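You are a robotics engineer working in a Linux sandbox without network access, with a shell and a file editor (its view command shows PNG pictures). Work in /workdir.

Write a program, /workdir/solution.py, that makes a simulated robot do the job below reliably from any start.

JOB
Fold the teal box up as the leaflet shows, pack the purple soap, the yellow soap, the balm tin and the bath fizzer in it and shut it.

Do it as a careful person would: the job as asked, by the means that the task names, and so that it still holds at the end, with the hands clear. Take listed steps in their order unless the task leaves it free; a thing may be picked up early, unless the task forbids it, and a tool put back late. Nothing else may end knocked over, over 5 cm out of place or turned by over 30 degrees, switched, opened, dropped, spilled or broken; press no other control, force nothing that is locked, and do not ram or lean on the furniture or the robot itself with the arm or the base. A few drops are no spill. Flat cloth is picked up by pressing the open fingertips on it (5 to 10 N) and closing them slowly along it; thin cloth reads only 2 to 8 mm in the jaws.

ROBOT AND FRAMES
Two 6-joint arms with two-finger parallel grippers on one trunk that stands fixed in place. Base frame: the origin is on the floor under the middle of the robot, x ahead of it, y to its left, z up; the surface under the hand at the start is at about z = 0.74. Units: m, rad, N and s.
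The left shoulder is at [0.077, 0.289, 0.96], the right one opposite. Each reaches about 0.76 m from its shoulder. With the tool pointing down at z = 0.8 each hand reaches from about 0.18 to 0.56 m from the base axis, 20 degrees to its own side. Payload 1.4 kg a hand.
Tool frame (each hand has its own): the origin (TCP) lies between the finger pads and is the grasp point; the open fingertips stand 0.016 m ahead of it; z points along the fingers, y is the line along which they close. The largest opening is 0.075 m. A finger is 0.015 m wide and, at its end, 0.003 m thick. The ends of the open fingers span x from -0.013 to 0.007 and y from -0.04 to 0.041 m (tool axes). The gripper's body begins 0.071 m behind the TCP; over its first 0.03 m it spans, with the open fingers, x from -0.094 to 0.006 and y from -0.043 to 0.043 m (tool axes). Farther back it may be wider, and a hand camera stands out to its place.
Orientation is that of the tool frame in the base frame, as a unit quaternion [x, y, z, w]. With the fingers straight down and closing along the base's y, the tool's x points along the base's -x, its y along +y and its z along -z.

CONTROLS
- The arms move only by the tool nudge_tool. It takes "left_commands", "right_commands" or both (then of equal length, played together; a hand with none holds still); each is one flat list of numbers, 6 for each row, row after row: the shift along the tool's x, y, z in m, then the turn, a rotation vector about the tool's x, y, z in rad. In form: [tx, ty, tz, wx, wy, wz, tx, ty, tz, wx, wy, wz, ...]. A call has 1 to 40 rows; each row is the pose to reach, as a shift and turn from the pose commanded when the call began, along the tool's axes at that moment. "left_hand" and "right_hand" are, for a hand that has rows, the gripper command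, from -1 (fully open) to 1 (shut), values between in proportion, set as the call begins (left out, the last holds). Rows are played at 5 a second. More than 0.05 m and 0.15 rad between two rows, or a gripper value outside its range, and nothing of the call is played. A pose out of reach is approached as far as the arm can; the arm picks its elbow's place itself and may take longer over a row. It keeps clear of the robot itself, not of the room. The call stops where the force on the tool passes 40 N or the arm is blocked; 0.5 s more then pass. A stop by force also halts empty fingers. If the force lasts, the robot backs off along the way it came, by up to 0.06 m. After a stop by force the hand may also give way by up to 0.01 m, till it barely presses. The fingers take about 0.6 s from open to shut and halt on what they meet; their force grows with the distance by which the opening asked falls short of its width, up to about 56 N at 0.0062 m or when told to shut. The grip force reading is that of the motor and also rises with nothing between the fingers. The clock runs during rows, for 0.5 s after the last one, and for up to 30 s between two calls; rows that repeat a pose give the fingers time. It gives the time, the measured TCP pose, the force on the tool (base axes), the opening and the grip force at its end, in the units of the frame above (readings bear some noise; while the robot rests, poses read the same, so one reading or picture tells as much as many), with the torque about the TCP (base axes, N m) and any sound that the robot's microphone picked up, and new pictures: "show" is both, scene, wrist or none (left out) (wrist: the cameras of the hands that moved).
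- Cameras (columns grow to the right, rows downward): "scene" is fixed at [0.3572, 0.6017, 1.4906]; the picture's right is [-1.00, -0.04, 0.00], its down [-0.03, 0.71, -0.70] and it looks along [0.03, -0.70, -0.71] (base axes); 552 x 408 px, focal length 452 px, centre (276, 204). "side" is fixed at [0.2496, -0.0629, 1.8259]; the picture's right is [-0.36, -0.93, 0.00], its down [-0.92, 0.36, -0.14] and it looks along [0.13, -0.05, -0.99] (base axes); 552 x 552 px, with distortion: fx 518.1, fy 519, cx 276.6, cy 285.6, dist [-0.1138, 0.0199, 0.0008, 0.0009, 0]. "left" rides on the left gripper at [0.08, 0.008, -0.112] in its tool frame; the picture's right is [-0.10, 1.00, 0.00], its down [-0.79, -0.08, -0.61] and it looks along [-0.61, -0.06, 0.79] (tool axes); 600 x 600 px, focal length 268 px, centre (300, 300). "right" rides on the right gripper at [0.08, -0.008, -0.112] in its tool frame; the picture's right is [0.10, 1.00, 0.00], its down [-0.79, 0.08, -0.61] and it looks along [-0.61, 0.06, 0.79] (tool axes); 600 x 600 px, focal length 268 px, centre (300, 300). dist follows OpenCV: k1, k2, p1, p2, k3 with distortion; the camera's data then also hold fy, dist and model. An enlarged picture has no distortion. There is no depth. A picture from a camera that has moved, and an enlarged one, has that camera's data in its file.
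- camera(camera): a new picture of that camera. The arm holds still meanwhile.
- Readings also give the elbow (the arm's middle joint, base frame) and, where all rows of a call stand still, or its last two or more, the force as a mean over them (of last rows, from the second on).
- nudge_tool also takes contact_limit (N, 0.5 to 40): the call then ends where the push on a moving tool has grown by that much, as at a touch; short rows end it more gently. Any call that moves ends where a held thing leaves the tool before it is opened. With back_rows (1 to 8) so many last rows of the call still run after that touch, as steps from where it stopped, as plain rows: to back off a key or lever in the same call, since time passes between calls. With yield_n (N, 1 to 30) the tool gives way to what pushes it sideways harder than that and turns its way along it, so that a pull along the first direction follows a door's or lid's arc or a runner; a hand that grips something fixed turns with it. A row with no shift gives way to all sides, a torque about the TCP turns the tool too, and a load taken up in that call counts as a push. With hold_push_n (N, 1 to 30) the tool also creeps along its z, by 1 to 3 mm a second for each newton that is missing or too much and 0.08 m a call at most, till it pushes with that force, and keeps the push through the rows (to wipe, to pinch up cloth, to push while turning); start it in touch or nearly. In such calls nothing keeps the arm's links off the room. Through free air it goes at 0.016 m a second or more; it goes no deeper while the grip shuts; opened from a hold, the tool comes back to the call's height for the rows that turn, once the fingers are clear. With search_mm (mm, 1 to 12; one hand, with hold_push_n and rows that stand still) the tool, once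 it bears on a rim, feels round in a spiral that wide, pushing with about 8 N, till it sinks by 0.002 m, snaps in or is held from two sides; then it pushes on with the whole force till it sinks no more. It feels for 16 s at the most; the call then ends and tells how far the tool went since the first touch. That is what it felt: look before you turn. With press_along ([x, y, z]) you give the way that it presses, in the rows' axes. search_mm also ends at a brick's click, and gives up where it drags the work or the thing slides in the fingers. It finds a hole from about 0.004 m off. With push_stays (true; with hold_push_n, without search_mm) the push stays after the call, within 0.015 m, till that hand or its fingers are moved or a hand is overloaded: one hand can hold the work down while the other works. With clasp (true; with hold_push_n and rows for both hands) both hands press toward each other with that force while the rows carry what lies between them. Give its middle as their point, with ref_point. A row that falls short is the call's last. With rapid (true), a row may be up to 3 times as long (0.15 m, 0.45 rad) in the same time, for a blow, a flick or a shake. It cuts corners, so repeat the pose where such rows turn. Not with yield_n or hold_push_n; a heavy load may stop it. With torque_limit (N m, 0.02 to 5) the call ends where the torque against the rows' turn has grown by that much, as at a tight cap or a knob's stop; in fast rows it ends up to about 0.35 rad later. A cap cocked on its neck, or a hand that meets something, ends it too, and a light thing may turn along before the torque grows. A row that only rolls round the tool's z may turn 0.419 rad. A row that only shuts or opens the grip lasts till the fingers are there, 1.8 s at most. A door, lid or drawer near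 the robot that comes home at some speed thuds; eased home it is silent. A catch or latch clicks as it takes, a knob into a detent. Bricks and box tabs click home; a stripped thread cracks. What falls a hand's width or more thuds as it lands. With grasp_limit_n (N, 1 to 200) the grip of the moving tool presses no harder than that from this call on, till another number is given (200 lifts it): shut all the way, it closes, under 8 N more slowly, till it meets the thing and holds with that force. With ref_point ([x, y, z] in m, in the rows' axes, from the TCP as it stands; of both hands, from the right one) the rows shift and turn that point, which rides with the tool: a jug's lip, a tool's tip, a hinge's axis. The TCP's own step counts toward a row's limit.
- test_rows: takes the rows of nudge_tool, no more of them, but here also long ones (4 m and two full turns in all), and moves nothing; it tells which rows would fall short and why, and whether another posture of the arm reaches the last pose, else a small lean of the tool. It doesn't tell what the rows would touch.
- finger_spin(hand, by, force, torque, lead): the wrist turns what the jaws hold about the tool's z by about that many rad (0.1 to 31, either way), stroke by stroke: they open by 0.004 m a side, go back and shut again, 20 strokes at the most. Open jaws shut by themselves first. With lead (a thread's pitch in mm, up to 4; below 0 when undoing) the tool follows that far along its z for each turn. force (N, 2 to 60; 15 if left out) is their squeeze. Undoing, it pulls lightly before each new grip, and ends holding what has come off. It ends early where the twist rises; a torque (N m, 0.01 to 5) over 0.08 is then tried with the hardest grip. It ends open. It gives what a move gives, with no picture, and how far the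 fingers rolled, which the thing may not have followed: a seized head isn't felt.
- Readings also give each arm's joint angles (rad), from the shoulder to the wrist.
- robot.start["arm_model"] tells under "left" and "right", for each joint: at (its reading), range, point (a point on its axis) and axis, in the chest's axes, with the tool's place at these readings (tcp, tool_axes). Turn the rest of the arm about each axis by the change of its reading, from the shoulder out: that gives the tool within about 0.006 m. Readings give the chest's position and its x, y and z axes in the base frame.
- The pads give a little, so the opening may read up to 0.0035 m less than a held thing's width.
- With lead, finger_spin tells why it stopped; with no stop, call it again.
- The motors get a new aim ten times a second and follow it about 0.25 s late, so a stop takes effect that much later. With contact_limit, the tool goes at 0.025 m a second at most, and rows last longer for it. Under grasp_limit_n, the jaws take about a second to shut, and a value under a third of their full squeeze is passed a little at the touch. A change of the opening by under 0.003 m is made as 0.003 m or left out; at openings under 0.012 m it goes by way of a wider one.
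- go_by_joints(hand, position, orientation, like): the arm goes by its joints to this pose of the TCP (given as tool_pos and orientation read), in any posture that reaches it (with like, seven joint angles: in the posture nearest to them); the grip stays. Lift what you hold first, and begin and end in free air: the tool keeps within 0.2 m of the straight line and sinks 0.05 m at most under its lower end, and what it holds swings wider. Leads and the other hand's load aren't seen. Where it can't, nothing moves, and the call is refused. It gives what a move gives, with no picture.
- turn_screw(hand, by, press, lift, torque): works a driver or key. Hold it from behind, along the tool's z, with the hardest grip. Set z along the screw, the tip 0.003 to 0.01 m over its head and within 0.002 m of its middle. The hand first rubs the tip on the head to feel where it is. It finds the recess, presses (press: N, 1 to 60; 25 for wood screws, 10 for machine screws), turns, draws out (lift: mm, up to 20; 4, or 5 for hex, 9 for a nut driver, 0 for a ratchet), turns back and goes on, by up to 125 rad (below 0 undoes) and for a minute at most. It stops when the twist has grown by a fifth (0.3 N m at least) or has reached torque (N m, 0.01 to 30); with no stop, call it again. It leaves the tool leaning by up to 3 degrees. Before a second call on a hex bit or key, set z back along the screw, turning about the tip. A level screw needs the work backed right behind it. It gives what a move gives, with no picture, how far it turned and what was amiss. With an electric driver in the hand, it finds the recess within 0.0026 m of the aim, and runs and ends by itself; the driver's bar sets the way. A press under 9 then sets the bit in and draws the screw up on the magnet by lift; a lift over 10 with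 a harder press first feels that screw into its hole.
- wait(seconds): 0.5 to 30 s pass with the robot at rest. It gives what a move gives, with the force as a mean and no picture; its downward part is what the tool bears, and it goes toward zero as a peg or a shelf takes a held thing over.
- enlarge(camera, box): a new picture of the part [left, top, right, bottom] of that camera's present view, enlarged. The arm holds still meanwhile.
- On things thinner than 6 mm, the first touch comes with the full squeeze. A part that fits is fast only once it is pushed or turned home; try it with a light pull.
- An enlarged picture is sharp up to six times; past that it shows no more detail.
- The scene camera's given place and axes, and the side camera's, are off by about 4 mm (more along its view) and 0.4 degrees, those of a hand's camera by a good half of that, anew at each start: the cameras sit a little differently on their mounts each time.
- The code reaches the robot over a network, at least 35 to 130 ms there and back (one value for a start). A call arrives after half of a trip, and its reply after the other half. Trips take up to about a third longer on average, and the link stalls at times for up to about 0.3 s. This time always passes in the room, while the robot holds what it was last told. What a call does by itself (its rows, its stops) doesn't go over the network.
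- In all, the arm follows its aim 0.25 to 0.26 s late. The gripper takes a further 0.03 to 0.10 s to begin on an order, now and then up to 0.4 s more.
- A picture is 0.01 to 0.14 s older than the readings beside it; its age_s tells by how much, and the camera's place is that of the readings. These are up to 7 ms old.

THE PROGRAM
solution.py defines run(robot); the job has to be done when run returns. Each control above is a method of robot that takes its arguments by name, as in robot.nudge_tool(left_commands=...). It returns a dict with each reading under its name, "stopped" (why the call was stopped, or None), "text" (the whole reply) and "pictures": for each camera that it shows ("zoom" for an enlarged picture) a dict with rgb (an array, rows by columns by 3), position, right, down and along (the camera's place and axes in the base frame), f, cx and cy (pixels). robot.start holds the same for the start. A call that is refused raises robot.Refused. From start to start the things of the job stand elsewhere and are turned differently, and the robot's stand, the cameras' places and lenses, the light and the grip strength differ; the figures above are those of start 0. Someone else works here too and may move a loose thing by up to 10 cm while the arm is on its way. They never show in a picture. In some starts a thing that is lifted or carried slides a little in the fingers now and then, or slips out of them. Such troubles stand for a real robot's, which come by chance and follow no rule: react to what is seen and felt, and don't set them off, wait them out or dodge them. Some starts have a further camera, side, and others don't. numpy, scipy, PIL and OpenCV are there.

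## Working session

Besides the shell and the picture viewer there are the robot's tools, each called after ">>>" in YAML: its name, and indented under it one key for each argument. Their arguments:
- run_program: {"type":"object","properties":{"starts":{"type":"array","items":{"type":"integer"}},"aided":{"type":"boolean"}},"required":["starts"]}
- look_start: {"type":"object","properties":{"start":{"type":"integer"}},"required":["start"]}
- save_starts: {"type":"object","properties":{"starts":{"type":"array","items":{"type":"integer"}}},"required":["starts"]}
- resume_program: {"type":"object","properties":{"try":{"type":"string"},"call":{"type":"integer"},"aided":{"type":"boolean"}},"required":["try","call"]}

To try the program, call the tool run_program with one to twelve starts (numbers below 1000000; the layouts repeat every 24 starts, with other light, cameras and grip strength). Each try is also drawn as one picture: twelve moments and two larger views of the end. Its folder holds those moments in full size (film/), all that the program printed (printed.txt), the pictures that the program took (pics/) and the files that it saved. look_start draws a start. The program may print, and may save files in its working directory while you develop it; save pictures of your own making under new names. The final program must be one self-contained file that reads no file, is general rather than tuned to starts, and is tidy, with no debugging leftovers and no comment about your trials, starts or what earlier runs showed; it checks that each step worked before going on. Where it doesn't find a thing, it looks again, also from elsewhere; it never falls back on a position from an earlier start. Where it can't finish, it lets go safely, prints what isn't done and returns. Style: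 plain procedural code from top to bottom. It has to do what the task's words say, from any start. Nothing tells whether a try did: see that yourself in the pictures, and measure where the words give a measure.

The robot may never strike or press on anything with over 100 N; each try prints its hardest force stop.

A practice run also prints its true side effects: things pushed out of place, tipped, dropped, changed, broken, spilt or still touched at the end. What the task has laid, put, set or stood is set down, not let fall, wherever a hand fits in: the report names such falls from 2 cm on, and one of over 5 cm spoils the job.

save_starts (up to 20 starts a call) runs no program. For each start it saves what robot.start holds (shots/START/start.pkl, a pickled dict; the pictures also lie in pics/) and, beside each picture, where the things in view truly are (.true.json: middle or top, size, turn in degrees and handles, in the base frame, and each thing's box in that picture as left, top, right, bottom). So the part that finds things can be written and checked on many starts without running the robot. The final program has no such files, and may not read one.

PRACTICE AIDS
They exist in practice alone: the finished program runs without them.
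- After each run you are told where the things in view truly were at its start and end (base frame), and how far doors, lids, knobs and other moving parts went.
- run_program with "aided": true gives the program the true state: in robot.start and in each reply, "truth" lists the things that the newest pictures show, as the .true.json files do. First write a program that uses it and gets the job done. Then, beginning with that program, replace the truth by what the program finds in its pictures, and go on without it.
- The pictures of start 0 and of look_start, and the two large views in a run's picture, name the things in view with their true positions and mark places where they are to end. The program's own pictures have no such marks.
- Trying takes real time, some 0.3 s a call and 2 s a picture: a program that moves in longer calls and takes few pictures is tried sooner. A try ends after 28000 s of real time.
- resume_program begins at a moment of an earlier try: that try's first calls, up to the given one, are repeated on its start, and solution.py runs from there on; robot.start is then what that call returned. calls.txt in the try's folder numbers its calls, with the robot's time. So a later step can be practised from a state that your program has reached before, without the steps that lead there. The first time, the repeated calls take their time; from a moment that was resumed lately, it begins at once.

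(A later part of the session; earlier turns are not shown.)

```bash
cd /workdir && cat src/a_arm.py
```

```text
"""Fold the teal mailer box as its leaflet shows, pack the four things in it and shut it."""
from itertools import product
from types import SimpleNamespace

import cv2
import numpy as np
from scipy.spatial.transform import Rotation

S = SimpleNamespace()  # what is known of the robot, the box and the things to pack
HANDS = ('left', 'right')
SIGN = {'left': 1, 'right': -1}
OTHER = {'left': 'right', 'right': 'left'}
TABLE = 0.74


class Failed(Exception):
    """A step could not be done."""


# ---------------------------------------------------------------- poses

def pose(R, p):
    M = np.eye(4)
    M[:3, :3], M[:3, 3] = R, p
    return M


def turn(v):
    return Rotation.from_rotvec(v).as_matrix()


def rotvec(R):
    return Rotation.from_matrix(R).as_rotvec()


def Rx(deg):
    return turn([np.radians(deg), 0, 0])


def Ry(deg):
    return turn([0, np.radians(deg), 0])


def Rz(deg):
    return turn([0, 0, np.radians(deg)])


def apply(M, p):
    return np.asarray(p, float) @ M[:3, :3].T + M[:3, 3]


def between(A, B, t):
    R = A[:3, :3] @ turn(t * rotvec(A[:3, :3].T @ B[:3, :3]))
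    return pose(R, A[:3, 3] + t * (B[:3, 3] - A[:3, 3]))


def shifted(M, d):
    return pose(M[:3, :3], M[:3, 3] + d)


def cos_sin(deg):
    return np.cos(np.radians(deg)), np.sin(np.radians(deg))


def polar(radius, deg):
    return radius * np.array(cos_sin(deg))


DOWN = np.diag([-1.0, 1.0, -1.0])
TIP = np.array([0.0, 0.0, 0.016])  # between the fingertips, in the tool frame


# ---------------------------------------------------------------- arms

UPPER, FORE, BEND, WRIST = 0.264, 0.25224, 0.24017, 0.074
FLANGE = np.array([0.044, 0.0, 0.1663])
JOINT_LOW = np.array([-2.57, -1.52, BEND + 0.15, -1.52, 0.05, -2.045])
JOINT_HIGH = np.array([3.0, 2.04, 3.04, 1.52, 3.09, 2.045])
STIFFNESS = np.array([75.0, 75.0, 75.0, 11.0, 11.0, 10.0])  # N m / rad
DRAG = np.radians([0.33, 0.70, 0.62, 0.45, 0.38, 0.52])  # how far friction leaves a joint behind its aim
PLAY = np.radians([0.18, 0.05, 0.0, 0.08, 0.08, 0.09])  # how far a link stays behind its motor


def fk(h, q):
    s = SIGN[h]
    A = turn([0, 0, -s * q[0]])
    angles = np.array([q[1], q[1] + q[2] - BEND, q[1] + q[2] + q[3]])
    links = np.array([UPPER, FORE, WRIST])
    R = A @ turn([0, angles[2], 0]) @ turn([-s * (q[4] - np.pi / 2), 0, 0]) @ turn([0, 0, -s * q[5]])
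    return pose(R, A @ [0.02 + links @ np.sin(angles), 0, links @ np.cos(angles)] + [0.06, 0.3 * s, 0.96] + R @ FLANGE)


def ik(h, M):
    s = SIGN[h]
    p = apply(M, -FLANGE) - [0.06, 0.3 * s, 0.96]
    yaw = np.arctan2(p[1], p[0])
    R = turn([0, 0, -yaw]) @ M[:3, :3]
    pitch = np.arctan2(R[0, 2], R[2, 2]) % (2 * np.pi)
    lean = np.arcsin(np.clip(R[1, 2], -1, 1))
    u, w = np.hypot(p[0], p[1]) - 0.02 - WRIST * np.sin(pitch), p[2] - WRIST * np.cos(pitch)
    elbow = np.arccos(np.clip((u * u + w * w - UPPER ** 2 - FORE ** 2) / (2 * UPPER * FORE), -1, 1))
    shoulder = np.arctan2(u, w) - np.arctan2(FORE * np.sin(elbow), UPPER + FORE * np.cos(elbow))
    x = (turn([0, pitch, 0]) @ turn([-lean, 0, 0])).T @ R[:, 0]
    return np.array([-s * yaw, shoulder, elbow + BEND, pitch - shoulder - elbow - BEND,
                     np.pi / 2 + s * lean, -s * np.arctan2(x[1], x[0])])


def reach_margin(h, M):
    """Degrees left to the nearest joint limit or to the stretched arm."""
    q = ik(h, M)
    return np.degrees(min((q - JOINT_LOW).min(), (JOINT_HIGH - q).min()))


def jacobian(h, q, point):
    here = apply(fk(h, q), point)
    return np.array([(apply(fk(h, q + d), point) - here) / 1e-5 for d in 1e-5 * np.eye(6)]).T


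def reading(h):
    return pose(Rotation.from_quat(S.reply[h + '_orientation']).as_matrix(), S.reply[h + '_tool_pos'])


def link_joints(h):
    return ik(h, reading(h)) - PLAY * S.way[h]


# The joints' errors turn the hand, but hardly move the TCP while the arm stands straight ahead.
AHEAD = {h: jacobian(h, ik(h, pose(DOWN, [0.35, 0.3 * s, 0.9])), [0, 0, 0]) for h, s in SIGN.items()}


def base_shift(h, calibration):
    return calibration[6:9] - AHEAD[h] @ calibration[:6]


def true_pose(h, q, calibration):
    return shifted(fk(h, q + calibration[:6]), base_shift(h, calibration))


def where(h):
    return true_pose(h, link_joints(h), S.calibration[h])


def joints_for(h, M):
    return ik(h, shifted(M, -base_shift(h, S.calibration[h]))) - S.calibration[h][:6]


def aimed(h):
    return true_pose(h, S.aim[h], S.calibration[h])


def pressing(h, M, force, point=TIP):
    """The pose to aim at so that the soft arm, held up at M, presses with this force."""
    q = ik(h, M)
    return fk(h, q + jacobian(h, q, point).T @ np.clip(force, -S.hardest, S.hardest) / STIFFNESS)


def felt(h, point=TIP):
    """The force that the hand exerts, from how far the joints are from their aim."""
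    q = link_joints(h)
    weight = 1 / np.array([0.5, 1, 1, 0.12, 0.12, 0.1])
    torque = STIFFNESS * (S.aim[h] - q)
    return np.linalg.lstsq(jacobian(h, q, point).T * weight[:, None], torque * weight, rcond=None)[0]


def take_stock(h):
    """Take the arm's commanded pose to be the measured one."""
    S.command[h] = reading(h)
    S.aim[h] = ik(h, S.command[h])
    S.way[h] = np.zeros(6)


def begin(robot):
    S.robot, S.reply = robot, robot.start
    S.clicks, S.failures, S.hardest = 0, 0, 27
    S.things, S.on_edge, S.tried = {}, {}, []
    S.command, S.aim, S.way = {}, {}, {}
    S.calibration = {h: np.zeros(15) for h in HANDS}
    for h in HANDS:
        take_stock(h)


def order(control, **arguments):
    """Call one of the robot's controls, keep its readings and count the clicks that it heard."""
    try:
        S.reply = control(**arguments)
    except S.robot.Refused as refusal:
        raise Failed(f'a move was refused: {refusal}') from None
    S.clicks += S.reply['text'].count('click')


def row_count(A, B, step):
    d = np.linalg.inv(A) @ B
    return max(1, int(np.ceil(max(np.linalg.norm(d[:3, 3]), 0.33 * np.linalg.norm(rotvec(d[:3, :3]))) / step - 1e-6)))


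def as_rows(h, poses):
    steps = [np.linalg.inv(S.command[h]) @ M for M in poses]
    return {h + '_commands': [float(x) for M in steps for x in (*M[:3, 3], *rotvec(M[:3, :3]))]}


def reachable(h, path):
    """Ask the robot whether a hand can go through these poses by its joints."""
    q = [S.aim[h]] + [joints_for(h, M) for M in path]
    poses = [fk(h, row) for a, b in zip(q, q[1:]) for row in np.linspace(a, b, 5)[1:]]
    return 'fall short' not in S.robot.test_rows(**as_rows(h, poses))['text']


def play_rows(rows, gap, options):
    """Play rows of joint angles, leading each joint by its friction."""
    commands = [{h: S.command[h] for h in rows}]
    for row in zip(*rows.values()):
        last, goal = commands[-1], {}
        for h, q in zip(rows, row):
            S.way[h] = np.clip(S.way[h] + np.clip(3 * (q - S.aim[h]) / DRAG, -1, 1), -1, 1)
            S.aim[h] = q
            goal[h] = fk(h, np.clip(q + S.way[h] * (DRAG + PLAY), JOINT_LOW, JOINT_HIGH))
        count = max(row_count(last[h], goal[h], 0.047) for h in rows)
        commands += [{h: between(last[h], goal[h], (i + 1) / count) for h in rows} for i in range(count)]
    for first in range(1, len(commands), 40):
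        call = {h + '_hand': float(np.clip(1 - 2 * gap[h] / 0.075, -1, 1)) for h in gap}
        for h in rows:
            call.update(as_rows(h, [row[h] for row in commands[first:first + 40]]))
        order(S.robot.nudge_tool, **call, **options)
        S.command.update(commands[first:first + 40][-1])
        if S.reply['stopped'] or 'out of reach' in S.reply['text']:
            for h in HANDS if S.reply['stopped'] else rows:  # a stop resets the resting hand's command too
                take_stock(h)
            if 'force' in str(S.reply['stopped']):
                S.hardest = 22
            raise Failed('a move was cut short')


def move(paths, gap=None, step=0.033, by_joints=False, linger=0, **options):
    """Take the hands through their poses together, at `step` metres a row; `gap` sets the jaws."""
    gap = gap or {}
    paths = {h: p if isinstance(p, list) else [p] for h, p in paths.items()}
    paths.update({h: [aimed(h)] for h in gap if h not in paths})
    rows = {h: [] for h in paths}
    last = {h: aimed(h) for h in paths}
    for i in range(max(len(p) for p in paths.values())):
        goal = {h: p[min(i, len(p) - 1)] for h, p in paths.items()}
        count = max(row_count(last[h], goal[h], step) for h in paths)
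        for h in paths:
            a, b = joints_for(h, last[h]), joints_for(h, goal[h])
            for t in np.arange(1, count + 1) / count:
                rows[h].append(a + t * (b - a) if by_joints else joints_for(h, between(last[h], goal[h], t)))
        last = goal
    play_rows({h: r + r[-1:] * linger for h, r in rows.items()}, gap, options)


def settle(goals, within=0.0015):
    """Bring hands that are in free air right to their poses."""
    for _ in range(2):
        off = [h for h, M in goals.items() if np.linalg.norm(apply(where(h), TIP) - apply(M, TIP)) > within]
        if not off:
            return
        rows = {}
        for h in off:
            error = joints_for(h, goals[h]) - link_joints(h)
            rows[h] = [S.aim[h] + np.where(error * S.way[h] > 0, error, 0.5 * error)] * 2
        play_rows(rows, {}, {})


def push_along(h, path, most, step=0.012):
    """Take a hand through its poses one by one, each time leading it by the resistance that it feels."""
    for M in path:
        force = felt(h)
        move({h: pressing(h, M, force * min(1, most / (np.linalg.norm(force) + 1e-6)))}, step=step)


def relax(*hands):
    """Stop pushing: aim at where the hands are."""
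    move({h: where(h) for h in hands}, step=0.012)


def regain(h):
    """After a move was cut short, give the hand a commanded pose that is known again."""
    M = fk(h, S.aim[h])
    order(S.robot.go_by_joints, hand=h, position=M[:3, 3].tolist(),
          orientation=Rotation.from_matrix(M[:3, :3]).as_quat().tolist())
    S.command[h], S.way[h] = M, np.zeros(6)


def pause(seconds):
    order(S.robot.wait, seconds=seconds)


def jaws(h):
    return S.reply[h + '_grip_width']
```

```bash
cd /workdir && cat dev/harness.py; cat src/c_box.py
```

```text
import pickle, os, traceback, re
USUAL='.*joints allow.*'
np.set_printoptions(precision=4, suppress=True, linewidth=200)
def LOG(*a):
    with open('log.txt','a') as f: print('%.0f'%S.reply['t'],*[round(float(x),3) if isinstance(x,(float,np.floating)) else x for x in a],file=f)
class Spy:
    def __init__(s,r,n=0): s.r=r; s.n=n; s.start=r.start; s.Refused=r.Refused; s.truth={}; s.take(r.start)
    def take(s,r):
        if 'truth' in r: s.fresh={('tuck' if 'flap' in t['name'] else t['name'].replace('teal box ','').replace('teal ','').replace('lid wing','wing')):t for t in r['truth']}; s.truth.update(s.fresh)
    def __getattr__(s,k):
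        def f(**kw):
            r=getattr(s.r,k)(**kw); s.n+=1; s.take(r)
            if k in('nudge_tool','wait'):
                if r['stopped'] or 'out of reach' in r['text']:
                    LOG('!!STOP',s.n,r['stopped'],[l[-110:] for l in r['text'].split('\n') if 'reach' in l]); S.stops=getattr(S,'stops',0)+1
                    if S.stops>getattr(S,'max_stops',8): raise RuntimeError('stops')
                for l in r['text'].split('\n'):
                    if l.strip() and not re.match(r'(t|(left|right)_[a-z_ ]+|chest \w+):',l) and not re.fullmatch(USUAL,l.strip()): LOG('!!',s.n,l[:260])
            return r
        return f
def TRUE(cam,*names):
    if not S.robot.truth: return None
    S.robot.camera(camera=cam); f=S.robot.fresh
    return ' '.join('%s=%s'%(''.join(w[0] for w in n.split()) if ' ' in n else n,f[n].get('now',f[n].get('centre')) if n in f else '?') for n in names)
def ALL(tag=''):
    if not S.robot.truth: return
    t={}
    for c in ('left','right','scene'): S.robot.camera(camera=c); t.update(S.robot.fresh)
    LOG(tag,' '.join('%s=%s'%(''.join(w[0] for w in n.split()) if ' ' in n else n,v['now']) for n,v in sorted(t.items()) if 'now' in v and abs(v['now'])>0.5),[t['box'][k] for k in('centre','yaw','tilt')] if 'box' in t else '')
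def SNAP(tag,cams=('scene',),half=90,at=(0,0,0.04)):
    for c in cams:
        if c in HANDS: im=S.robot.camera(camera=c)['pictures'][c]['rgb']
        else:
            p=S.robot.start['pictures'].get(c) or S.fixed.get(c)
            if p is None: continue
            d=apply(box_frame(),at)-p['position']; z=d@p['along']; u,v=p['cx']+p['f']*(d@p['right'])/z,p['cy']+p['f']*(d@p['down'])/z
            im=S.robot.enlarge(camera=c,box=[int(max(0,u-half)),int(max(0,v-half*.74)),int(min(552,u+half)),int(min(408 if c=='scene' else 552,v+half*.74))])['pictures']['zoom']['rgb']
        S.snaps=getattr(S,'snaps',0)+1
        cv2.imwrite('snap%02d_%s_%s.png'%(S.snaps,tag,c[:2]),im[...,::-1])
def CHECK(name):
    pickle.dump(({k:v for k,v in vars(S).items() if k not in('robot','reply','snaps')},S.robot.n,S.robot.truth),open('ck_'+name+'.pkl','wb')); LOG('== checkpoint',name,'call',S.robot.n)
def START(robot,ck=None):
    begin(Spy(robot)); S.fixed={c:{k:v for k,v in p.items() if k!='rgb'} for c,p in robot.start['pictures'].items()}
    if ck:
        d,n,t=pickle.load(open('/workdir/runs/'+ck+'.pkl','rb')); vars(S).update(d); S.robot.n=n; S.robot.truth={**t,**S.robot.truth}
_run = run
def run(robot):
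    try: main(robot)
    except Exception: LOG(traceback.format_exc()[-900:])
def ZOOM(h,tag,point,half=30):
    p=S.robot.camera(camera=h)['pictures'][h]; d=apply(reading(h),point)-p['position']; z=d@p['along']; u,v=p['cx']+p['f']*(d@p['right'])/z,p['cy']+p['f']*(d@p['down'])/z
    im=S.robot.enlarge(camera=h,box=[int(u-half),int(v-half),int(u+half),int(v+half)])['pictures']['zoom']['rgb']
    S.snaps=getattr(S,'snaps',0)+1; cv2.imwrite('snap%02d_%s.png'%(S.snaps,tag),im[...,::-1])
_play = play_rows
def play_rows(rows, gap, options):
    for h, r in rows.items():
        q = np.array(r); over = np.maximum(JOINT_LOW - q, q - JOINT_HIGH).max(0)
        if over.max() > -0.02: LOG('!!LIMIT', h, 'joint', int(over.argmax()) + 1, round(float(np.degrees(over.max())), 1), 'call', S.robot.n + 1, traceback.extract_stack()[-3].name)
    _play(rows, gap, options)
_locate = locate
def locate(views, hinges=()):
    import copy
    before = copy.deepcopy({k: v for k, v in vars(S).items() if k not in ('robot', 'reply')})
    raw = copy.deepcopy(views)
    ok = _locate(views, hinges)
    a = agreement(views) if ok else 0
    if not ok or a < 0.975 or sum(v.matches for v in views) < 80:
        LOG('!!LOOK', ok, a, [v.matches for v in views], 'call', S.robot.n)
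        if not ok: pickle.dump((before, raw, hinges), open('look%d.pkl' % S.robot.n, 'wb'))
    return ok

FRONT = ('front wall', 'wall top', 'inner wall')
LID = ('back wall', 'lid', 'tuck', 'left wing', 'right wing')
def TELL(tag):
    LOG(tag, jaws('right'), TRUE('right', *FRONT, 'left side', 'right side', 'left front ear', 'right front ear'), in_hinge('right', hinge('front'), -jaws('right') / 2 - 0.002), felt('right').round(1))
def TELL_LID(tag):
    LOG(tag, TRUE('left', 'back wall', 'lid', 'tuck'), in_hinge('right', hinge('front'), 0.017), felt('right').round(1))
def AUTO(robot):
    import glob
    r=robot.start; best=[]
    for f in glob.glob('/workdir/runs/*/log.txt'):
        if int(f.split('/')[-2][:3])<91: continue
        for l in open(f):
            w=l.split()
            if '== checkpoint' in l and abs(float(w[0])-r['t'])<2:
                ck=f.split('/')[-2]+'/ck_'+w[3]; d=pickle.load(open('/workdir/runs/'+ck+'.pkl','rb'))[0]
                best.append((np.linalg.norm(d['at']-np.r_[r['left_tool_pos'],r['right_tool_pos']]) if 'at' in d else 1e-3+sum(np.linalg.norm(d['command'][h][:3,3]-r[h+'_tool_pos']) for h in HANDS),ck))
    START(robot,min(best)[1]); LOG('## from',sorted(best)[:3])
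_CHECK=CHECK
def CHECK(name):
    S.at=np.r_[S.reply['left_tool_pos'],S.reply['right_tool_pos']]; _CHECK(name)
_spot_things = spot_things
def DUMP(views, tag=''):
    if not S.robot.truth: return
    for v in views:
        S.dumps = getattr(S, 'dumps', 0) + 1
        pickle.dump(dict(rgb=np.float16(v.rgb), C=camera_pose(v), f=v.f, centre=v.centre, hand=v.hand, tag=tag, balance=S.balance,
                         truth={n: S.robot.truth[n] for n in list(THINGS) + ['box'] if n in S.robot.truth}), open('view%03d.pkl' % S.dumps, 'wb'))
def spot_things(views, *a):
    DUMP(views)
    return _spot_things(views, *a)

_views_from = views_from
def views_from(*a):
    v = _views_from(*a)
    for h in HANDS:
        d = np.linalg.inv(aimed(h)) @ where(h); e = 1000*np.linalg.norm(d[:3,3]), np.degrees(np.linalg.norm(rotvec(d[:3,:3])))
        if e[0] > 5: LOG('!!DRIFT', h, round(e[0],1), round(e[1],1))
    return v


# ---------------------------------------------------------------- looking round and backing off

OPEN, SHUT = 0.075, 0.0


def own_side(h, M):
    """A pose given for the left hand, mirrored if the hand is the right one."""
    flip = np.diag([1.0, SIGN[h], 1.0, 1.0])
    return flip @ M @ flip


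def home(h):
    return own_side(h, pose(DOWN, [0.30, 0.14, 0.95]))


def aside(h):
    return own_side(h, pose(DOWN, [0.30, 0.25, 0.95]))


def go_home():
    move({h: home(h) for h in HANDS}, {h: OPEN for h in HANDS}, by_joints=True, grasp_limit_n=200)


def rise(hands, height):
    """Lift the fingertips straight up to a height above the table."""
    move({h: shifted(aimed(h), [0, 0, max(0.0, TABLE + height - apply(aimed(h), TIP)[2])]) for h in hands})


def back_off():
    """Let go of whatever is held and take both hands up and home."""
    for _ in range(3):
        try:
            relax(*HANDS)
            move({}, {h: min(OPEN, jaws(h) + 0.014) for h in HANDS}, linger=2, grasp_limit_n=200)
            rise(HANDS, 0.1)
            go_home()
            for h in HANDS:
                regain(h)
            return
        except Failed:
            pass


def persist(step, *args, tries=4):
    """Do a step; where it fails, back off and try again."""
    for failures in range(tries):
        S.failures = failures
        try:
            return step(*args)
        except Failed as failure:
            LOG('!!FAILED', step.__name__, [a for a in args if isinstance(a, str)], failure)
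            if failures == tries - 1:
                raise
            back_off()


def views_from(R, place, middle=0.0):
    """Pictures from both hands, the left one at this pose and the right one opposite, about the line y = `middle`."""
    move({h: shifted(own_side(h, pose(R, place)), [0, middle, 0]) for h in HANDS}, {h: OPEN for h in HANDS},
         by_joints=True, linger=1)
    return take_views()


def find_blank(middle):
    """Look at the flat box in postures like those of the work, calibrate on it and note the things in view."""
    S.balance = {}
    views = [view for R, place in (
        (DOWN, (0.30, 0.14, 0.95)), (DOWN, (0.27, 0.13, 0.86)), (DOWN, (0.42, 0.13, 0.86)),
        (Rz(-90) @ DOWN, (0.38, 0.16, 0.86)), (Rx(-40) @ Rz(-90) @ DOWN, (0.40, 0.15, 0.86)),
        (Rx(-45) @ DOWN, (0.36, 0.15, 0.84)), (Ry(-30) @ DOWN, (0.38, 0.13, 0.93)),
        (Rz(25) @ DOWN, (0.31, 0.14, 0.88))) for view in views_from(R, place, middle)]
    if not any(calibrate(views, yaw) for yaw in (0, np.pi)):
        raise Failed('the flat box was not found')
    S.things.update(spot_things(views))


def find_box(*hinges):
    """Measure the box and these hinges from above, and from elsewhere if it isn't seen there."""
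    for R, place in ((DOWN, (0.30, 0.14, 0.95)), (Rz(-50) @ DOWN, (0.33, 0.22, 0.95)),
                     (Ry(-25) @ DOWN, (0.34, 0.18, 0.97))):
        if locate(views_from(R, place), hinges):
            LOG('found', S.place, {k: round(S.folds[k]) for k in hinges})
            return
    raise Failed('the box was not found')


def look(h, *hinges):
    """Measure the box from where a hand hovers, and make sure that it still lies where the hand expects it."""
    place = S.place
    if not locate(take_views([h]), hinges):
        raise Failed('the box was lost from sight')
    if np.linalg.norm((S.place - place) * [1, 1, 0.15]) > 0.025:
        raise Failed('the box has been moved')


# ---------------------------------------------------------------- hands on the box

def spot(x, y, R):
    """A place on the flat card for the shut fingertips, with the hand's orientation, in the box frame."""
    return pose(R, [x, y, HALF + 0.0015] - R @ TIP)


def pin(h, place, height=0.0, force=0.0):
    """The aim for a hand above such a place, or pressing on it."""
    return pressing(h, shifted(box_frame() @ place, [0, 0, height]), [0, 0, -force])


def hinge(name, along=0.0):
    """A crease's frame: x along it, y toward the flat flap's edge, z out of the inner face of its parent."""
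    p = PANELS[name]
    axes = np.c_[p.axis, np.cross([0, 0, 1], p.axis), [0, 0, 1]]
    return panel_poses(S.place, S.folds)[p.parent] @ pose(axes, p.point + along * p.axis)


def at_hinge(h, F, camera, lean, place, outward=0.0, force=(0, 0)):
    """The aim for a hand that closes across the crease F, leans outward and has its camera toward `camera` degrees.

    The point this far outward from between the fingertips is put at `place`, (y, z) in F, and presses with `force`."""
    flip = 1 if F[:2, 0] @ cos_sin(camera) < 0 else -1
    R = Rx(-lean) @ Rz(90 - 90 * flip) @ DOWN
    point = TIP + [0, flip * outward, 0]
    return pressing(h, F @ pose(R, [0, *place] - R @ point), F[:3, :3] @ [0, *force], point)


def in_hinge(h, F, outward=0.0):
    """Where the point this far outward from between the fingertips is, as (y, z) in F."""
    M = np.linalg.inv(F) @ where(h)
    return apply(M, TIP + [0, np.sign(M[1, 1]) * outward, 0])[1:]


def on_wall(h, name, along, camera, lean, radius=0.019):
    """The fingers round a flap that stands up, their tips this far from its crease."""
    above_things = 0.007 * (name == 'front')
    return at_hinge(h, hinge(name, along), camera, lean, polar(radius + above_things, S.folds[name]))


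def grip_wall(force, h, *wall):
    """Come down round such a flap and grip it."""
    move({h: on_wall(h, *wall, 0.08)}, {h: 0.034}, by_joints=True)
    move({h: on_wall(h, *wall)}, step=0.02)
    move({}, {h: SHUT}, linger=4, grasp_limit_n=force)
    LOG('gripped', jaws(h))
    if not 0.001 < jaws(h) < 0.014:
        raise Failed('the card is not between the fingers')


def let_go(h):
    move({}, {h: 0.034}, linger=1, grasp_limit_n=200)
    rise([h], 0.085)


# ---------------------------------------------------------------- placing the box

FLAT_PLACE = np.array([0.38, 0.078, 0.0])  # the front toward the robot
TURNED_PLACE = np.array([0.367, -0.055, np.pi / 2])  # the front to the right, the lid to the left
PIVOT = np.array([0.38, 0.11])  # where there is room to turn the blank round
TURNED = Rz(-90)  # from the base's axes to those of the turned box
CAMERA, BODY = np.array([0.1, 0.0, -0.112]), np.array([-0.094, 0.0, -0.09])  # the hand's outermost points


def body_margin(M):
    """Millimetres to spare between a hand at this pose and the robot's trunk."""
    return 1000 * (apply(M, [CAMERA, BODY])[:, 0].min() - 0.17)


def next_place(goal):
    """Where the next stroke takes the flat blank. For a long turn it goes to the pivot first and is turned there."""
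    yaw = S.place[2]
    if abs(goal[2] - yaw) < 1:
        return goal
    if np.linalg.norm(apply(box_frame(), [0.04, 0, 0])[:2] - PIVOT) < 0.05:
        yaw += 0.8 * np.sign(goal[2] - yaw)
    return np.array([*(PIVOT - polar(0.04, np.degrees(yaw))), yaw])


def slide_blank(goal):
    """Press on the flat blank with both hands, far apart, and slide it. They go past the goal, because they slip."""
    start, beyond = S.place, np.array([0.018, 0.018, 0.13])
    end = goal + np.clip(0.45 * (goal - start), -beyond, beyond)
    midway = (start + end)[2] / 2
    across = turn([0, 0, -midway]) @ [0, 0.12 + 0.035 * np.sin(midway) ** 2, 0]

    def on_blank(h, x, place, height):
        R = turn([0, 0, place[2] - midway]) @ own_side(h, pose(Rx(-15) @ Rz(-30) @ DOWN, 0))[:3, :3]
        return pose(R, apply(box_frame(place), [x, 0, HALF + 0.001 + height] + SIGN[h] * across) - R @ TIP)

    def ease(x):
        poses = [(h, on_blank(h, x, place, z)) for h in HANDS for place in (start, end) for z in (0, 0.06)]
        return min(min(reach_margin(h, M), body_margin(M), 20) for h, M in poses)

    def aim(h, place, height, force=0, drag=0):
        return pressing(h, on_blank(h, hub, place, height), drag * np.clip(felt(h), -4, 4) * [1, 1, 0] - [0, 0, force])

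    hub = max((0.02, 0.05, -0.01, 0.08, -0.04, 0.19), key=ease)
    LOG('slide', start, goal, hub, ease(hub))
    move({h: aim(h, start, 0.06) for h in HANDS}, {h: SHUT for h in HANDS}, by_joints=True)
    move({h: [aim(h, start, 0.01), aim(h, start, 0), aim(h, start, 0, 5)] for h in HANDS}, step=0.012)
    for t in (0.15, 0.35, 0.55, 0.78, 1, 1):
        move({h: aim(h, start + (end - start) * [t * t, t, t], 0, 5, 1) for h in HANDS}, step=0.012)
    move({h: [aim(h, end, 0.002), aim(h, end, 0.06)] for h in HANDS})
    S.place = goal


def drag_box(goal, walls):
    """Take the box by the handiest of these walls and drag it."""
    shifts = [box_frame(S.place + t * (goal - S.place)) @ np.linalg.inv(box_frame()) for t in np.linspace(0, 1, 7)]

    def ease(h, M):
        return min(reach_margin(h, M), reach_margin(h, shifted(M, [0, 0, 0.06])), body_margin(M), 60 + 500 * SIGN[h] * M[1, 3])

    grips = [(h, name, 0, np.degrees(S.place[2]) + camera, lean) for h in HANDS for name in walls
             for camera in ((90, 270) if name == 'front' else (0, 180)) for lean in (0, -8)]
    best = max(grips, key=lambda g: min(ease(g[0], T @ on_wall(*g)) for T in shifts))
    h, grip = best[0], on_wall(*best)
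    LOG('drag', h, grip[:3, 3], min(ease(h, T @ grip) for T in shifts))
    move({OTHER[h]: aside(OTHER[h])}, by_joints=True)
    grip_wall(15, *best)
    move({h: [T @ grip for T in shifts]}, step=0.02, linger=1)
    push_along(h, [shifts[-1] @ grip], 2)
    S.place = goal
    let_go(h)


def place_box(goal, slack, *hinges, about=0.0):
    """Measure the box and these hinges; bring it to the goal if it is off by more than the slack at x = `about`."""
    for allowed in [slack / (1 + S.failures) if S.failures > 1 else slack] + [slack] * 8:
        find_box(*hinges)
        off = apply(box_frame() - box_frame(goal), [about, 0, 0]) + [0, 0, 0.15 * (S.place - goal)[2]]
        if np.linalg.norm(off) < allowed:
            return
        walls = [name for name in ('left side', 'right side') if S.folds[name] > 45]
        if walls:
            drag_box(goal, ['front'] if S.folds['inner'] > 80 else walls)
        else:
            slide_blank(next_place(goal))
    raise Failed('the box could not be brought into reach')
```

```bash
cd /workdir && cat src/d_fold.py
```

```text
# ---------------------------------------------------------------- folding a flap

def crease(name, width, along, camera):
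    """Break the crease of a flap that lies flat.

    One fingertip holds the card down inside the crease. The other is squeezed on the flap's edge and rolls it up,
    briskly, because it creeps off so thin an edge."""
    def astride(gap, roll, height=0.0, force=(0, 0), share=0.0):
        span = gap + 0.004
        place = [width - 0.068, HALF + height] + share * polar(span, roll)
        return at_hinge(h, hinge(name, along), camera, -roll, place, (share - 0.5) * span, force)

    h = 'left'
    move({'right': aside('right'), h: pose(Rz(camera - 180) @ DOWN, (0.36, 0.14, 0.91))}, by_joints=True)
    move({h: astride(OPEN, -2, 0.06)}, by_joints=True)
    look(h)
    move({h: astride(OPEN, -2, 0.008)}, step=0.02)
    settle({h: astride(OPEN, -2, 0.008)})
    move({h: [astride(OPEN, -2, 0, (0, -n), 0.5) for n in (0, 8, 22)]}, step=0.01, linger=1)
    move({h: astride(0.066, -2, 0, (0, -22), 0.5)}, {h: 0.035}, linger=4, grasp_limit_n=16)
    LOG('squeezed', name, jaws(h), S.reply[h + '_finger_force'], in_hinge(h, hinge(name, along), jaws(h) / 2))
    move({h: [astride(jaws(h) - 0.005 * t, 620 * width * t - 2, 0, (-7, -25)) for t in (0.25, 0.5, 0.75, 1)]}, step=0.047)
    LOG('rolled', jaws(h), S.reply[h + '_finger_force'], TRUE(h, name))
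    move({h: astride(0.064, 10, 0, (0, -8))}, step=0.014)
    move({h: astride(0.07, 2, 0.002)}, {h: OPEN}, step=0.012, grasp_limit_n=200)
    move({h: astride(OPEN, -2, 0.06)})
    LOG('creased', TRUE(h, name))
    S.folds[name] = 15


def fold_over(h, name, width, along, camera, hold, far, seconds):
    """Take a creased flap up by its edge, fold it to `far` degrees and keep it there; it springs back to over half."""
    g, F, gap, start = OTHER[h], hinge(name, along), 0.026, S.folds[name]
    edge, top = polar(width, start)
    past, height = polar(0.68 * width, min(110, far - 10))
    level, flex = np.clip(top - 0.014, 0, height), -0.003

    def finger(y, z, force=(0, 0)):
        return at_hinge(h, F, camera, 14, (y, z), gap / 2, force)

    def fingertip():
        return in_hinge(h, F, gap / 2)

    def on_edge(angle):
        """The fingertip rises with the edge, so that their friction helps it along and doesn't jam it."""
        y, z = polar(width, angle)
        return finger(y - 0.004, min(z - top + level, height), (-6, np.interp(angle, [15, 35, 55, 75], [0, 2, 2, 1])))

    move({h: finger(edge + 0.011, 0.06), g: pin(g, hold, 0.07)}, {h: gap, g: SHUT}, by_joints=True)
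    move({h: [finger(edge + 0.011, level + 0.012), finger(edge + 0.01, level)], g: [pin(g, hold, 0.012), pin(g, hold)]},
         step=0.018)
    move({h: finger(edge + 0.009, level, (0, 0 if level else -1.5)), g: pin(g, hold, 0, 26)}, step=0.012, linger=1)
    if not level:
        move({h: finger(edge - 0.002, 0, (-4, -1.5))}, step=0.01, linger=1)
        LOG('at edge', name, fingertip() - [edge, level], felt(h).round(1), TRUE(h, name))
        flex = np.clip(fingertip()[0] - edge, -0.009, 0.003)
    F = shifted(F, flex * F[:3, 1])
    if start < 50:
        move({h: [on_edge(angle) for angle in np.linspace(start, 75, 7)]}, step=0.006)
        LOG('lifted', fingertip(), felt(h).round(1), TRUE(h, name))
        if not -0.8 * width < fingertip()[0] < 0.45 * width:
            raise Failed(f'the {name} does not come up')
    for force in np.arange(5 if start < 50 else 2, 10.5):  # in small steps, lest the soft arm leap over the flap
        move({h: finger(max(past, min(0, fingertip()[0] - 0.004)), height, (-force, 0))}, step=0.012)
        LOG('pushed', force, fingertip(), felt(h).round(1), TRUE(h, name))
        if fingertip()[0] < (past + 0.001 if force < 6 else -0.001):
            break
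    if not -0.8 * width < fingertip()[0] < 0:
        raise Failed(f'the {name} does not go over')
    y, z = fingertip()
    radius, force = min(np.hypot(y, z), 0.71 * width), max(4.5, -0.9 * felt(h) @ F[:3, 1])
    move({h: [finger(*polar(radius, a), polar(force, a + 90)) for a in np.linspace(np.degrees(np.arctan2(z, y)), far, 5)[1:]]},
         step=0.01)
    LOG('far', TRUE(h, name), fingertip(), felt(h).round(1))
    pause(seconds)
    S.folds[name] = 0.57 * far
    clear = polar(width, S.folds[name])[0] + 0.014
    move({h: [finger(*polar(radius, a)) for a in np.linspace(far, S.folds[name], 4)[1:]] + [finger(clear, height), finger(clear, 0.06)],
          g: [pin(g, hold, 0, 26)] * 3 + [pin(g, hold), pin(g, hold, 0.05)]}, step=0.02)
    seen = locate(take_views(), [name])
    LOG('set', name, seen, S.folds[name], S.place, TRUE(h, name))
    if not seen:
        find_box(name)


# ---------------------------------------------------------------- the sides and their ears

def on_base(h):
    """Where a hand holds the base down, out of the other hand's way."""
    return own_side(h, spot(0, 0.058, Rx(-22) @ DOWN))


def crease_side(h):
    name = h + ' side'
    place_box(FLAT_PLACE, 0.02, name)
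    if S.folds[name] < 10:
        crease(name, 0.043, -0.02 if h == 'left' else 0.03, 180)


def fold_side(h):
    name = h + ' side'
    place_box(FLAT_PLACE, 0.035, name)
    if S.folds[name] < 7:
        crease_side(h)
        find_box(name)
    fold_over(h, name, 0.043, 0, 180, on_base(OTHER[h]), 142, 8)
    if S.folds[name] < 68:
        raise Failed(f'the {name} does not stay up')


def ear_pose(h, end, angle, force=0.0, clear=0.0, height=0.0):
    """The shut fingertips low against the outer face of an ear at this angle; `end` is -1 in front and 1 behind.

    They rise as the ear turns, so that their friction lifts it and doesn't jam it on the card beneath."""
    c, s = cos_sin(angle)
    out, inward = np.array([end * c, -s, 0]), np.array([-end * s, -c, 0])
    place = [end * 0.0733, 0.0925, np.interp(angle, [12, 70, 115], [0.007, 0.014, 0.02]) + height] + 0.037 * out - (HALF + 0.005 + clear) * inward
    roll = np.interp(angle, [0, 60], [-122, -135]) if end < 0 else np.interp(angle, [0, 125], [-50, 20])
    tilt = np.interp(angle, [0, 90], [16, 0]) if end > 0 else np.interp(angle, [40, 110], [-12, 0])  # off the leaflet and the trunk
    R = Ry(-tilt) @ Rx(-np.interp(angle, [30, 110], [28, 14])) @ Rz(roll) @ DOWN
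    B, lift = box_frame(), np.interp(angle, [0, 25, 85, 115], [0, 2, 2, 0]) * (force > 0)
    return pressing(h, B @ own_side(h, pose(R, place - R @ TIP)), B[:3, :3] @ (force * inward * [1, SIGN[h], 1] + [0, 0, lift]))


def fold_ears(h):
    """Push a side's ears in, far enough for them to stay across the box."""
    g, ears = OTHER[h], {1: h + ' back ear', -1: h + ' front ear'}
    place_box(FLAT_PLACE, 0.025, h + ' side', *ears.values())
    hold = on_base(g)
    move({g: pin(g, hold, 0.07)}, {g: SHUT, h: SHUT}, by_joints=True)
    move({g: [pin(g, hold, 0.015), pin(g, hold), pin(g, hold, 0, 15)]}, step=0.015)
    for end in [end for end, name in ears.items() if S.folds[name] < 72]:
        move({h: ear_pose(h, end, 0, 0, 0.02, 0.06)}, by_joints=True)
        move({h: ear_pose(h, end, 0, 0, 0.02)}, step=0.02)
        move({h: [ear_pose(h, end, angle, np.interp(angle, [0, 25, 55], [1, 2.5, 1]))
                  for angle in (0, 12, 25, 40, 55, 70, 85, 100, 115, 138 if end > 0 else 145)]}, step=0.016)
        pause(4)
        move({h: [ear_pose(h, end, angle, 0, 0.003) for angle in (115, 95, 75)]
              + [ear_pose(h, end, 65, 0, 0.008, 0.06)]}, step=0.02)
        S.folds[ears[end]] = 85
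    move({g: [pin(g, hold), pin(g, hold, 0.07)]}, step=0.02)
    if not locate(views_from(Ry(-10) @ DOWN, (0.44, 0.15, 0.945), 0.06), [h + ' side', *ears.values()]):  # no ear is hidden from here
        raise Failed('the ears were lost from sight')
    LOG('seen', {k: round(S.folds[k]) for k in ears.values()})
    ALL('ears')
    if min(S.folds[name] for name in ears.values()) < 65:
        raise Failed(f'the {h} ears do not stay in')


# ---------------------------------------------------------------- the front wall

BEHIND_FRONT = spot(0.0315, 0.012, TURNED @ Rx(-28) @ DOWN)  # where the left hand holds the base of the turned box


def front(lean, place, outward=0.0, force=(0, 0)):
    """The right hand's aim at the front crease of the turned box."""
    return at_hinge('right', hinge('front'), 180, lean, place, outward, force)


def crease_front():
    """Hold the front wall down and tip the box up over it until the crease between them gives."""
    place_box(TURNED_PLACE, 0.013, 'left side', 'right side', 'front')
    if S.folds['front'] > 9:
        return
    F, hold = hinge('front'), spot(-0.0915, 0.008, TURNED @ Rx(30) @ DOWN)
    move({'right': pin('right', hold, 0.07)}, {'right': SHUT}, by_joints=True)
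    grip_wall(14, 'left', 'left side', 0.04, 90, 90 - S.folds['left side'])
    move({'right': [pin('right', hold, 0.012), pin('right', hold), pin('right', hold, 0, 18)]}, step=0.015)
    grip = aimed('left')

    def tipped(angle, force=0):
        G = F @ pose(Rx(-angle), 0) @ np.linalg.inv(F)
        upright = pose(Ry(0.85 * angle * np.sign(F[:3, 0] @ grip[:3, 1])), 0)
        return pressing('left', G @ grip @ upright, force * G[:3, 2])

    move({'left': [tipped(a, n) for a, n in ((10, 1.5), (20, 3), (28, 3.5), (36, 3))]}, step=0.012)
    pause(2)
    LOG('tipped', TRUE('right', 'front wall'))
    move({'left': [tipped(a) for a in (30, 20, 12)]}, step=0.015)
    move({'left': [tipped(a) for a in (9, 6, 3, 0)],
          'right': [pin('right', hold, 0, 3)] + [pin('right', hold, z) for z in (0.004, 0.01, 0.07)]}, step=0.015)
    let_go('left')
    S.folds['front'] = 10
    find_box('front')
    if S.folds['front'] < 8:
        raise Failed('the front wall could not be creased')


def crease_top():
    """Lift the front flap, grip it down to the wall's top and bend it there by lowering the wall again.

    Too shallow a grip would bend the next crease instead, so the grip starts deep and moves out until the top gives."""
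    place_box(TURNED_PLACE, 0.025, 'front', 'top')
    if S.folds['top'] > 14:
        return
    gap = 0.04

    def at_top(angle, lean, lift=0.0):
        return front(lean, polar(radius, angle), force=polar(lift, angle + 90))

    move({'right': front(35, (0.106, 0.05), gap / 2), 'left': pin('left', BEHIND_FRONT, 0.07)},
         {'right': gap, 'left': SHUT}, by_joints=True)
    move({'right': [front(35, (0.104, 0.012), gap / 2), front(35, (0.102, 0.001), gap / 2)],
          'left': [pin('left', BEHIND_FRONT, 0.012), pin('left', BEHIND_FRONT)]}, step=0.018)
    move({'right': front(35, (0.084, 0.001), gap / 2, (-1, 0)), 'left': pin('left', BEHIND_FRONT, 0, 18)}, step=0.012)
    move({'right': [front(35, polar(r, a), gap / 2, polar(2, a + 90)) for r, a in ((0.072, 10), (0.058, 28), (0.046, 48))]},
         step=0.014)
    for radius in (0.0415, 0.044, 0.0465, 0.049):
        move({'right': at_top(55, 35, 2)}, {'right': 0.016}, step=0.008, linger=1)
        move({}, {'right': SHUT}, linger=3, grasp_limit_n=50)
        LOG('gripped', jaws('right'), TRUE('right', *FRONT), in_hinge('right', hinge('front')))
        if jaws('right') < 0.001:
            raise Failed('the front flap is not between the fingers')
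        move({'right': [at_top(55, lean, lift) for lean, lift in ((22, -1), (10, -3), (0, -4), (-8, -3))]}, step=0.014, linger=2)
        LOG('bent', TRUE('right', *FRONT))
        move({'right': [at_top(42, -10, -2), at_top(26, -12, -3), at_top(12, -14, -4), at_top(5, -15, -6)]}, step=0.01)
        LOG('lowered', TRUE('right', *FRONT), in_hinge('right', hinge('front')))
        if in_hinge('right', hinge('front'))[1] < 0.012:
            break
        move({'right': [at_top(60, 0), at_top(55, 35)]}, step=0.012)
        move({}, {'right': 0.016}, linger=2)
    else:
        raise Failed('the top of the front wall does not bend')
    pause(4)
    LOG('bent', TRUE('right', *FRONT))
    move({'right': [at_top(20, -8), at_top(40, -10, 1), at_top(60, -13, 3), at_top(30, 10)]}, step=0.012)
    move({}, {'right': gap}, linger=2, grasp_limit_n=200)
    move({'right': front(10, (0.05, 0.1)), 'left': [pin('left', BEHIND_FRONT), pin('left', BEHIND_FRONT, 0.07)]}, step=0.025)
    S.folds.update(front=20, top=50)
    find_box('front', 'top')
    ALL('top')
    if S.folds['front'] + S.folds['top'] < 45:
        raise Failed('the top of the front wall could not be creased')


def leading(gap, lean, place, force=(0, 0)):
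    """The right hand's aim with its inner fingertip at this place."""
    return front(lean, place, -gap / 2 - 0.002, force)


def roll_front():
    """With the inner finger, push the front wall up, its flap over the ears and the inner wall down behind them.

    The flap takes the ears along as it presses the sides upright; easing off lets them spring back to the wall."""
    gap = 0.05
    move({'right': leading(gap, 10, (0.075, 0.09)), 'left': pin('left', BEHIND_FRONT, 0.07)},
         {'right': gap, 'left': SHUT}, by_joints=True)
    move({'right': [leading(gap, 10, (0.07, z)) for z in (0.06, 0.035, 0.022)],
          'left': [pin('left', BEHIND_FRONT, 0.012), pin('left', BEHIND_FRONT), pin('left', BEHIND_FRONT, 0, 18)]}, step=0.015)
    move({'right': [leading(gap, 10, polar(0.045, angle), polar(n, angle + 90))
                    for angle, n in ((28, 0), (45, 2), (62, 3), (80, 3.5))]}, step=0.012)
    TELL('up')
    push_along('right', [leading(gap, 10, place) for place in ((-0.004, 0.05), (-0.016, 0.054), (-0.028, 0.052))], 6, 0.008)
    TELL('over')
    move({'right': [leading(gap, 5, (-0.029, 0.047), (0, -7)), leading(gap, 0, (-0.029, 0.041), (0, -10))]}, step=0.006, linger=1)
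    TELL('flat')
    for ease in (0.044, 0.047, 0.05, 0.05):
        if in_hinge('right', hinge('front'))[1] < 0.03:
            break
        move({'right': leading(gap, 0, (-0.029, ease), (-1, -0.5))}, step=0.008, linger=3)
        TELL('eased')
        move({'right': [leading(gap, 0, (-0.03, z), (0, -n)) for z, n in ((0.04, 8), (0.036, 15))]}, step=0.006, linger=2)
        TELL('bent')
    push_along('right', [leading(gap, 0, (-0.032, z)) for z in (0.02, 0.01, 0.002)], 12, 0.008)
    move({'right': leading(gap, 0, (-0.029, 0), (2.5, -8))}, step=0.006, linger=1)
    TELL('down')
    floor = in_hinge('right', hinge('front'))[1]
    if floor > 0.014:
        raise Failed('the inner wall does not go down')
    move({'right': leading(gap, 0, (-0.027, floor + 0.007), (3, 1))}, step=0.008, linger=1)
    return floor


def seat_front(floor):
    """Pinch the inner wall upright, then ease the grip and push: the sliding fingers take the tabs into their slots."""
    middle = -0.005
    for height in (0.007, 0.013, 0.01, 0.007, 0.013, 0.01):
        move({'right': front(0, (middle, floor + height))}, {'right': SHUT}, step=0.047, grasp_limit_n=200)
        pause(1)
        TELL('pinched')
        if jaws('right') < 0.006:
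            raise Failed('the inner wall is not between the fingers')
        if jaws('right') < 0.0105:
            move({}, {'right': SHUT}, linger=5, grasp_limit_n=14)
            move({'right': front(0, in_hinge('right', hinge('front')), force=(0, -21))}, step=0.004, linger=2)
            TELL(('seat', S.reply['right_finger_force']))
            relax('right')
        if S.clicks:
            return
        middle = in_hinge('right', hinge('front'))[0]
        move({}, {'right': jaws('right') + 0.006}, linger=1, grasp_limit_n=200)
        move({'right': front(0, (middle, floor + 0.012))}, step=0.012)


def press_front():
    """Press the latched wall home from above."""
    middle = in_hinge('right', hinge('front'))[0]
    move({}, {'right': 0.022}, linger=1, grasp_limit_n=200)
    move({'right': front(0, (middle, 0.056))}, step=0.02)
    move({}, {'right': SHUT}, linger=2)
    for y in (middle - 0.001, middle - 0.004):
        move({'right': front(0, (y, 0.054))}, step=0.02)
        settle({'right': front(0, (y, 0.054))})
        move({'right': [front(0, (y, 0.044), force=(0, -n)) for n in (0, 8, 16, 24)]}, step=0.008, linger=2)
        TELL('pressed')
        move({'right': [front(0, (y, 0.047)), front(0, (y, 0.054))]}, step=0.02)
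    rise(['right'], 0.1)


def lock_front():
    place_box(TURNED_PLACE, 0.025, 'front', 'top', 'inner')
    S.folds.update(front=50, top=52, inner=25)
    floor = roll_front()
    S.clicks = 0
    seat_front(floor)
    press_front()
    move({'left': [pin('left', BEHIND_FRONT), pin('left', BEHIND_FRONT, 0.09)]}, step=0.02)
    S.folds.update({name: 90 for h in HANDS for name in ('front', 'top', 'inner', h + ' side', h + ' front ear')})
    find_box('front')
    if S.folds['front'] < 78:
        raise Failed('the front wall does not stay up')
```

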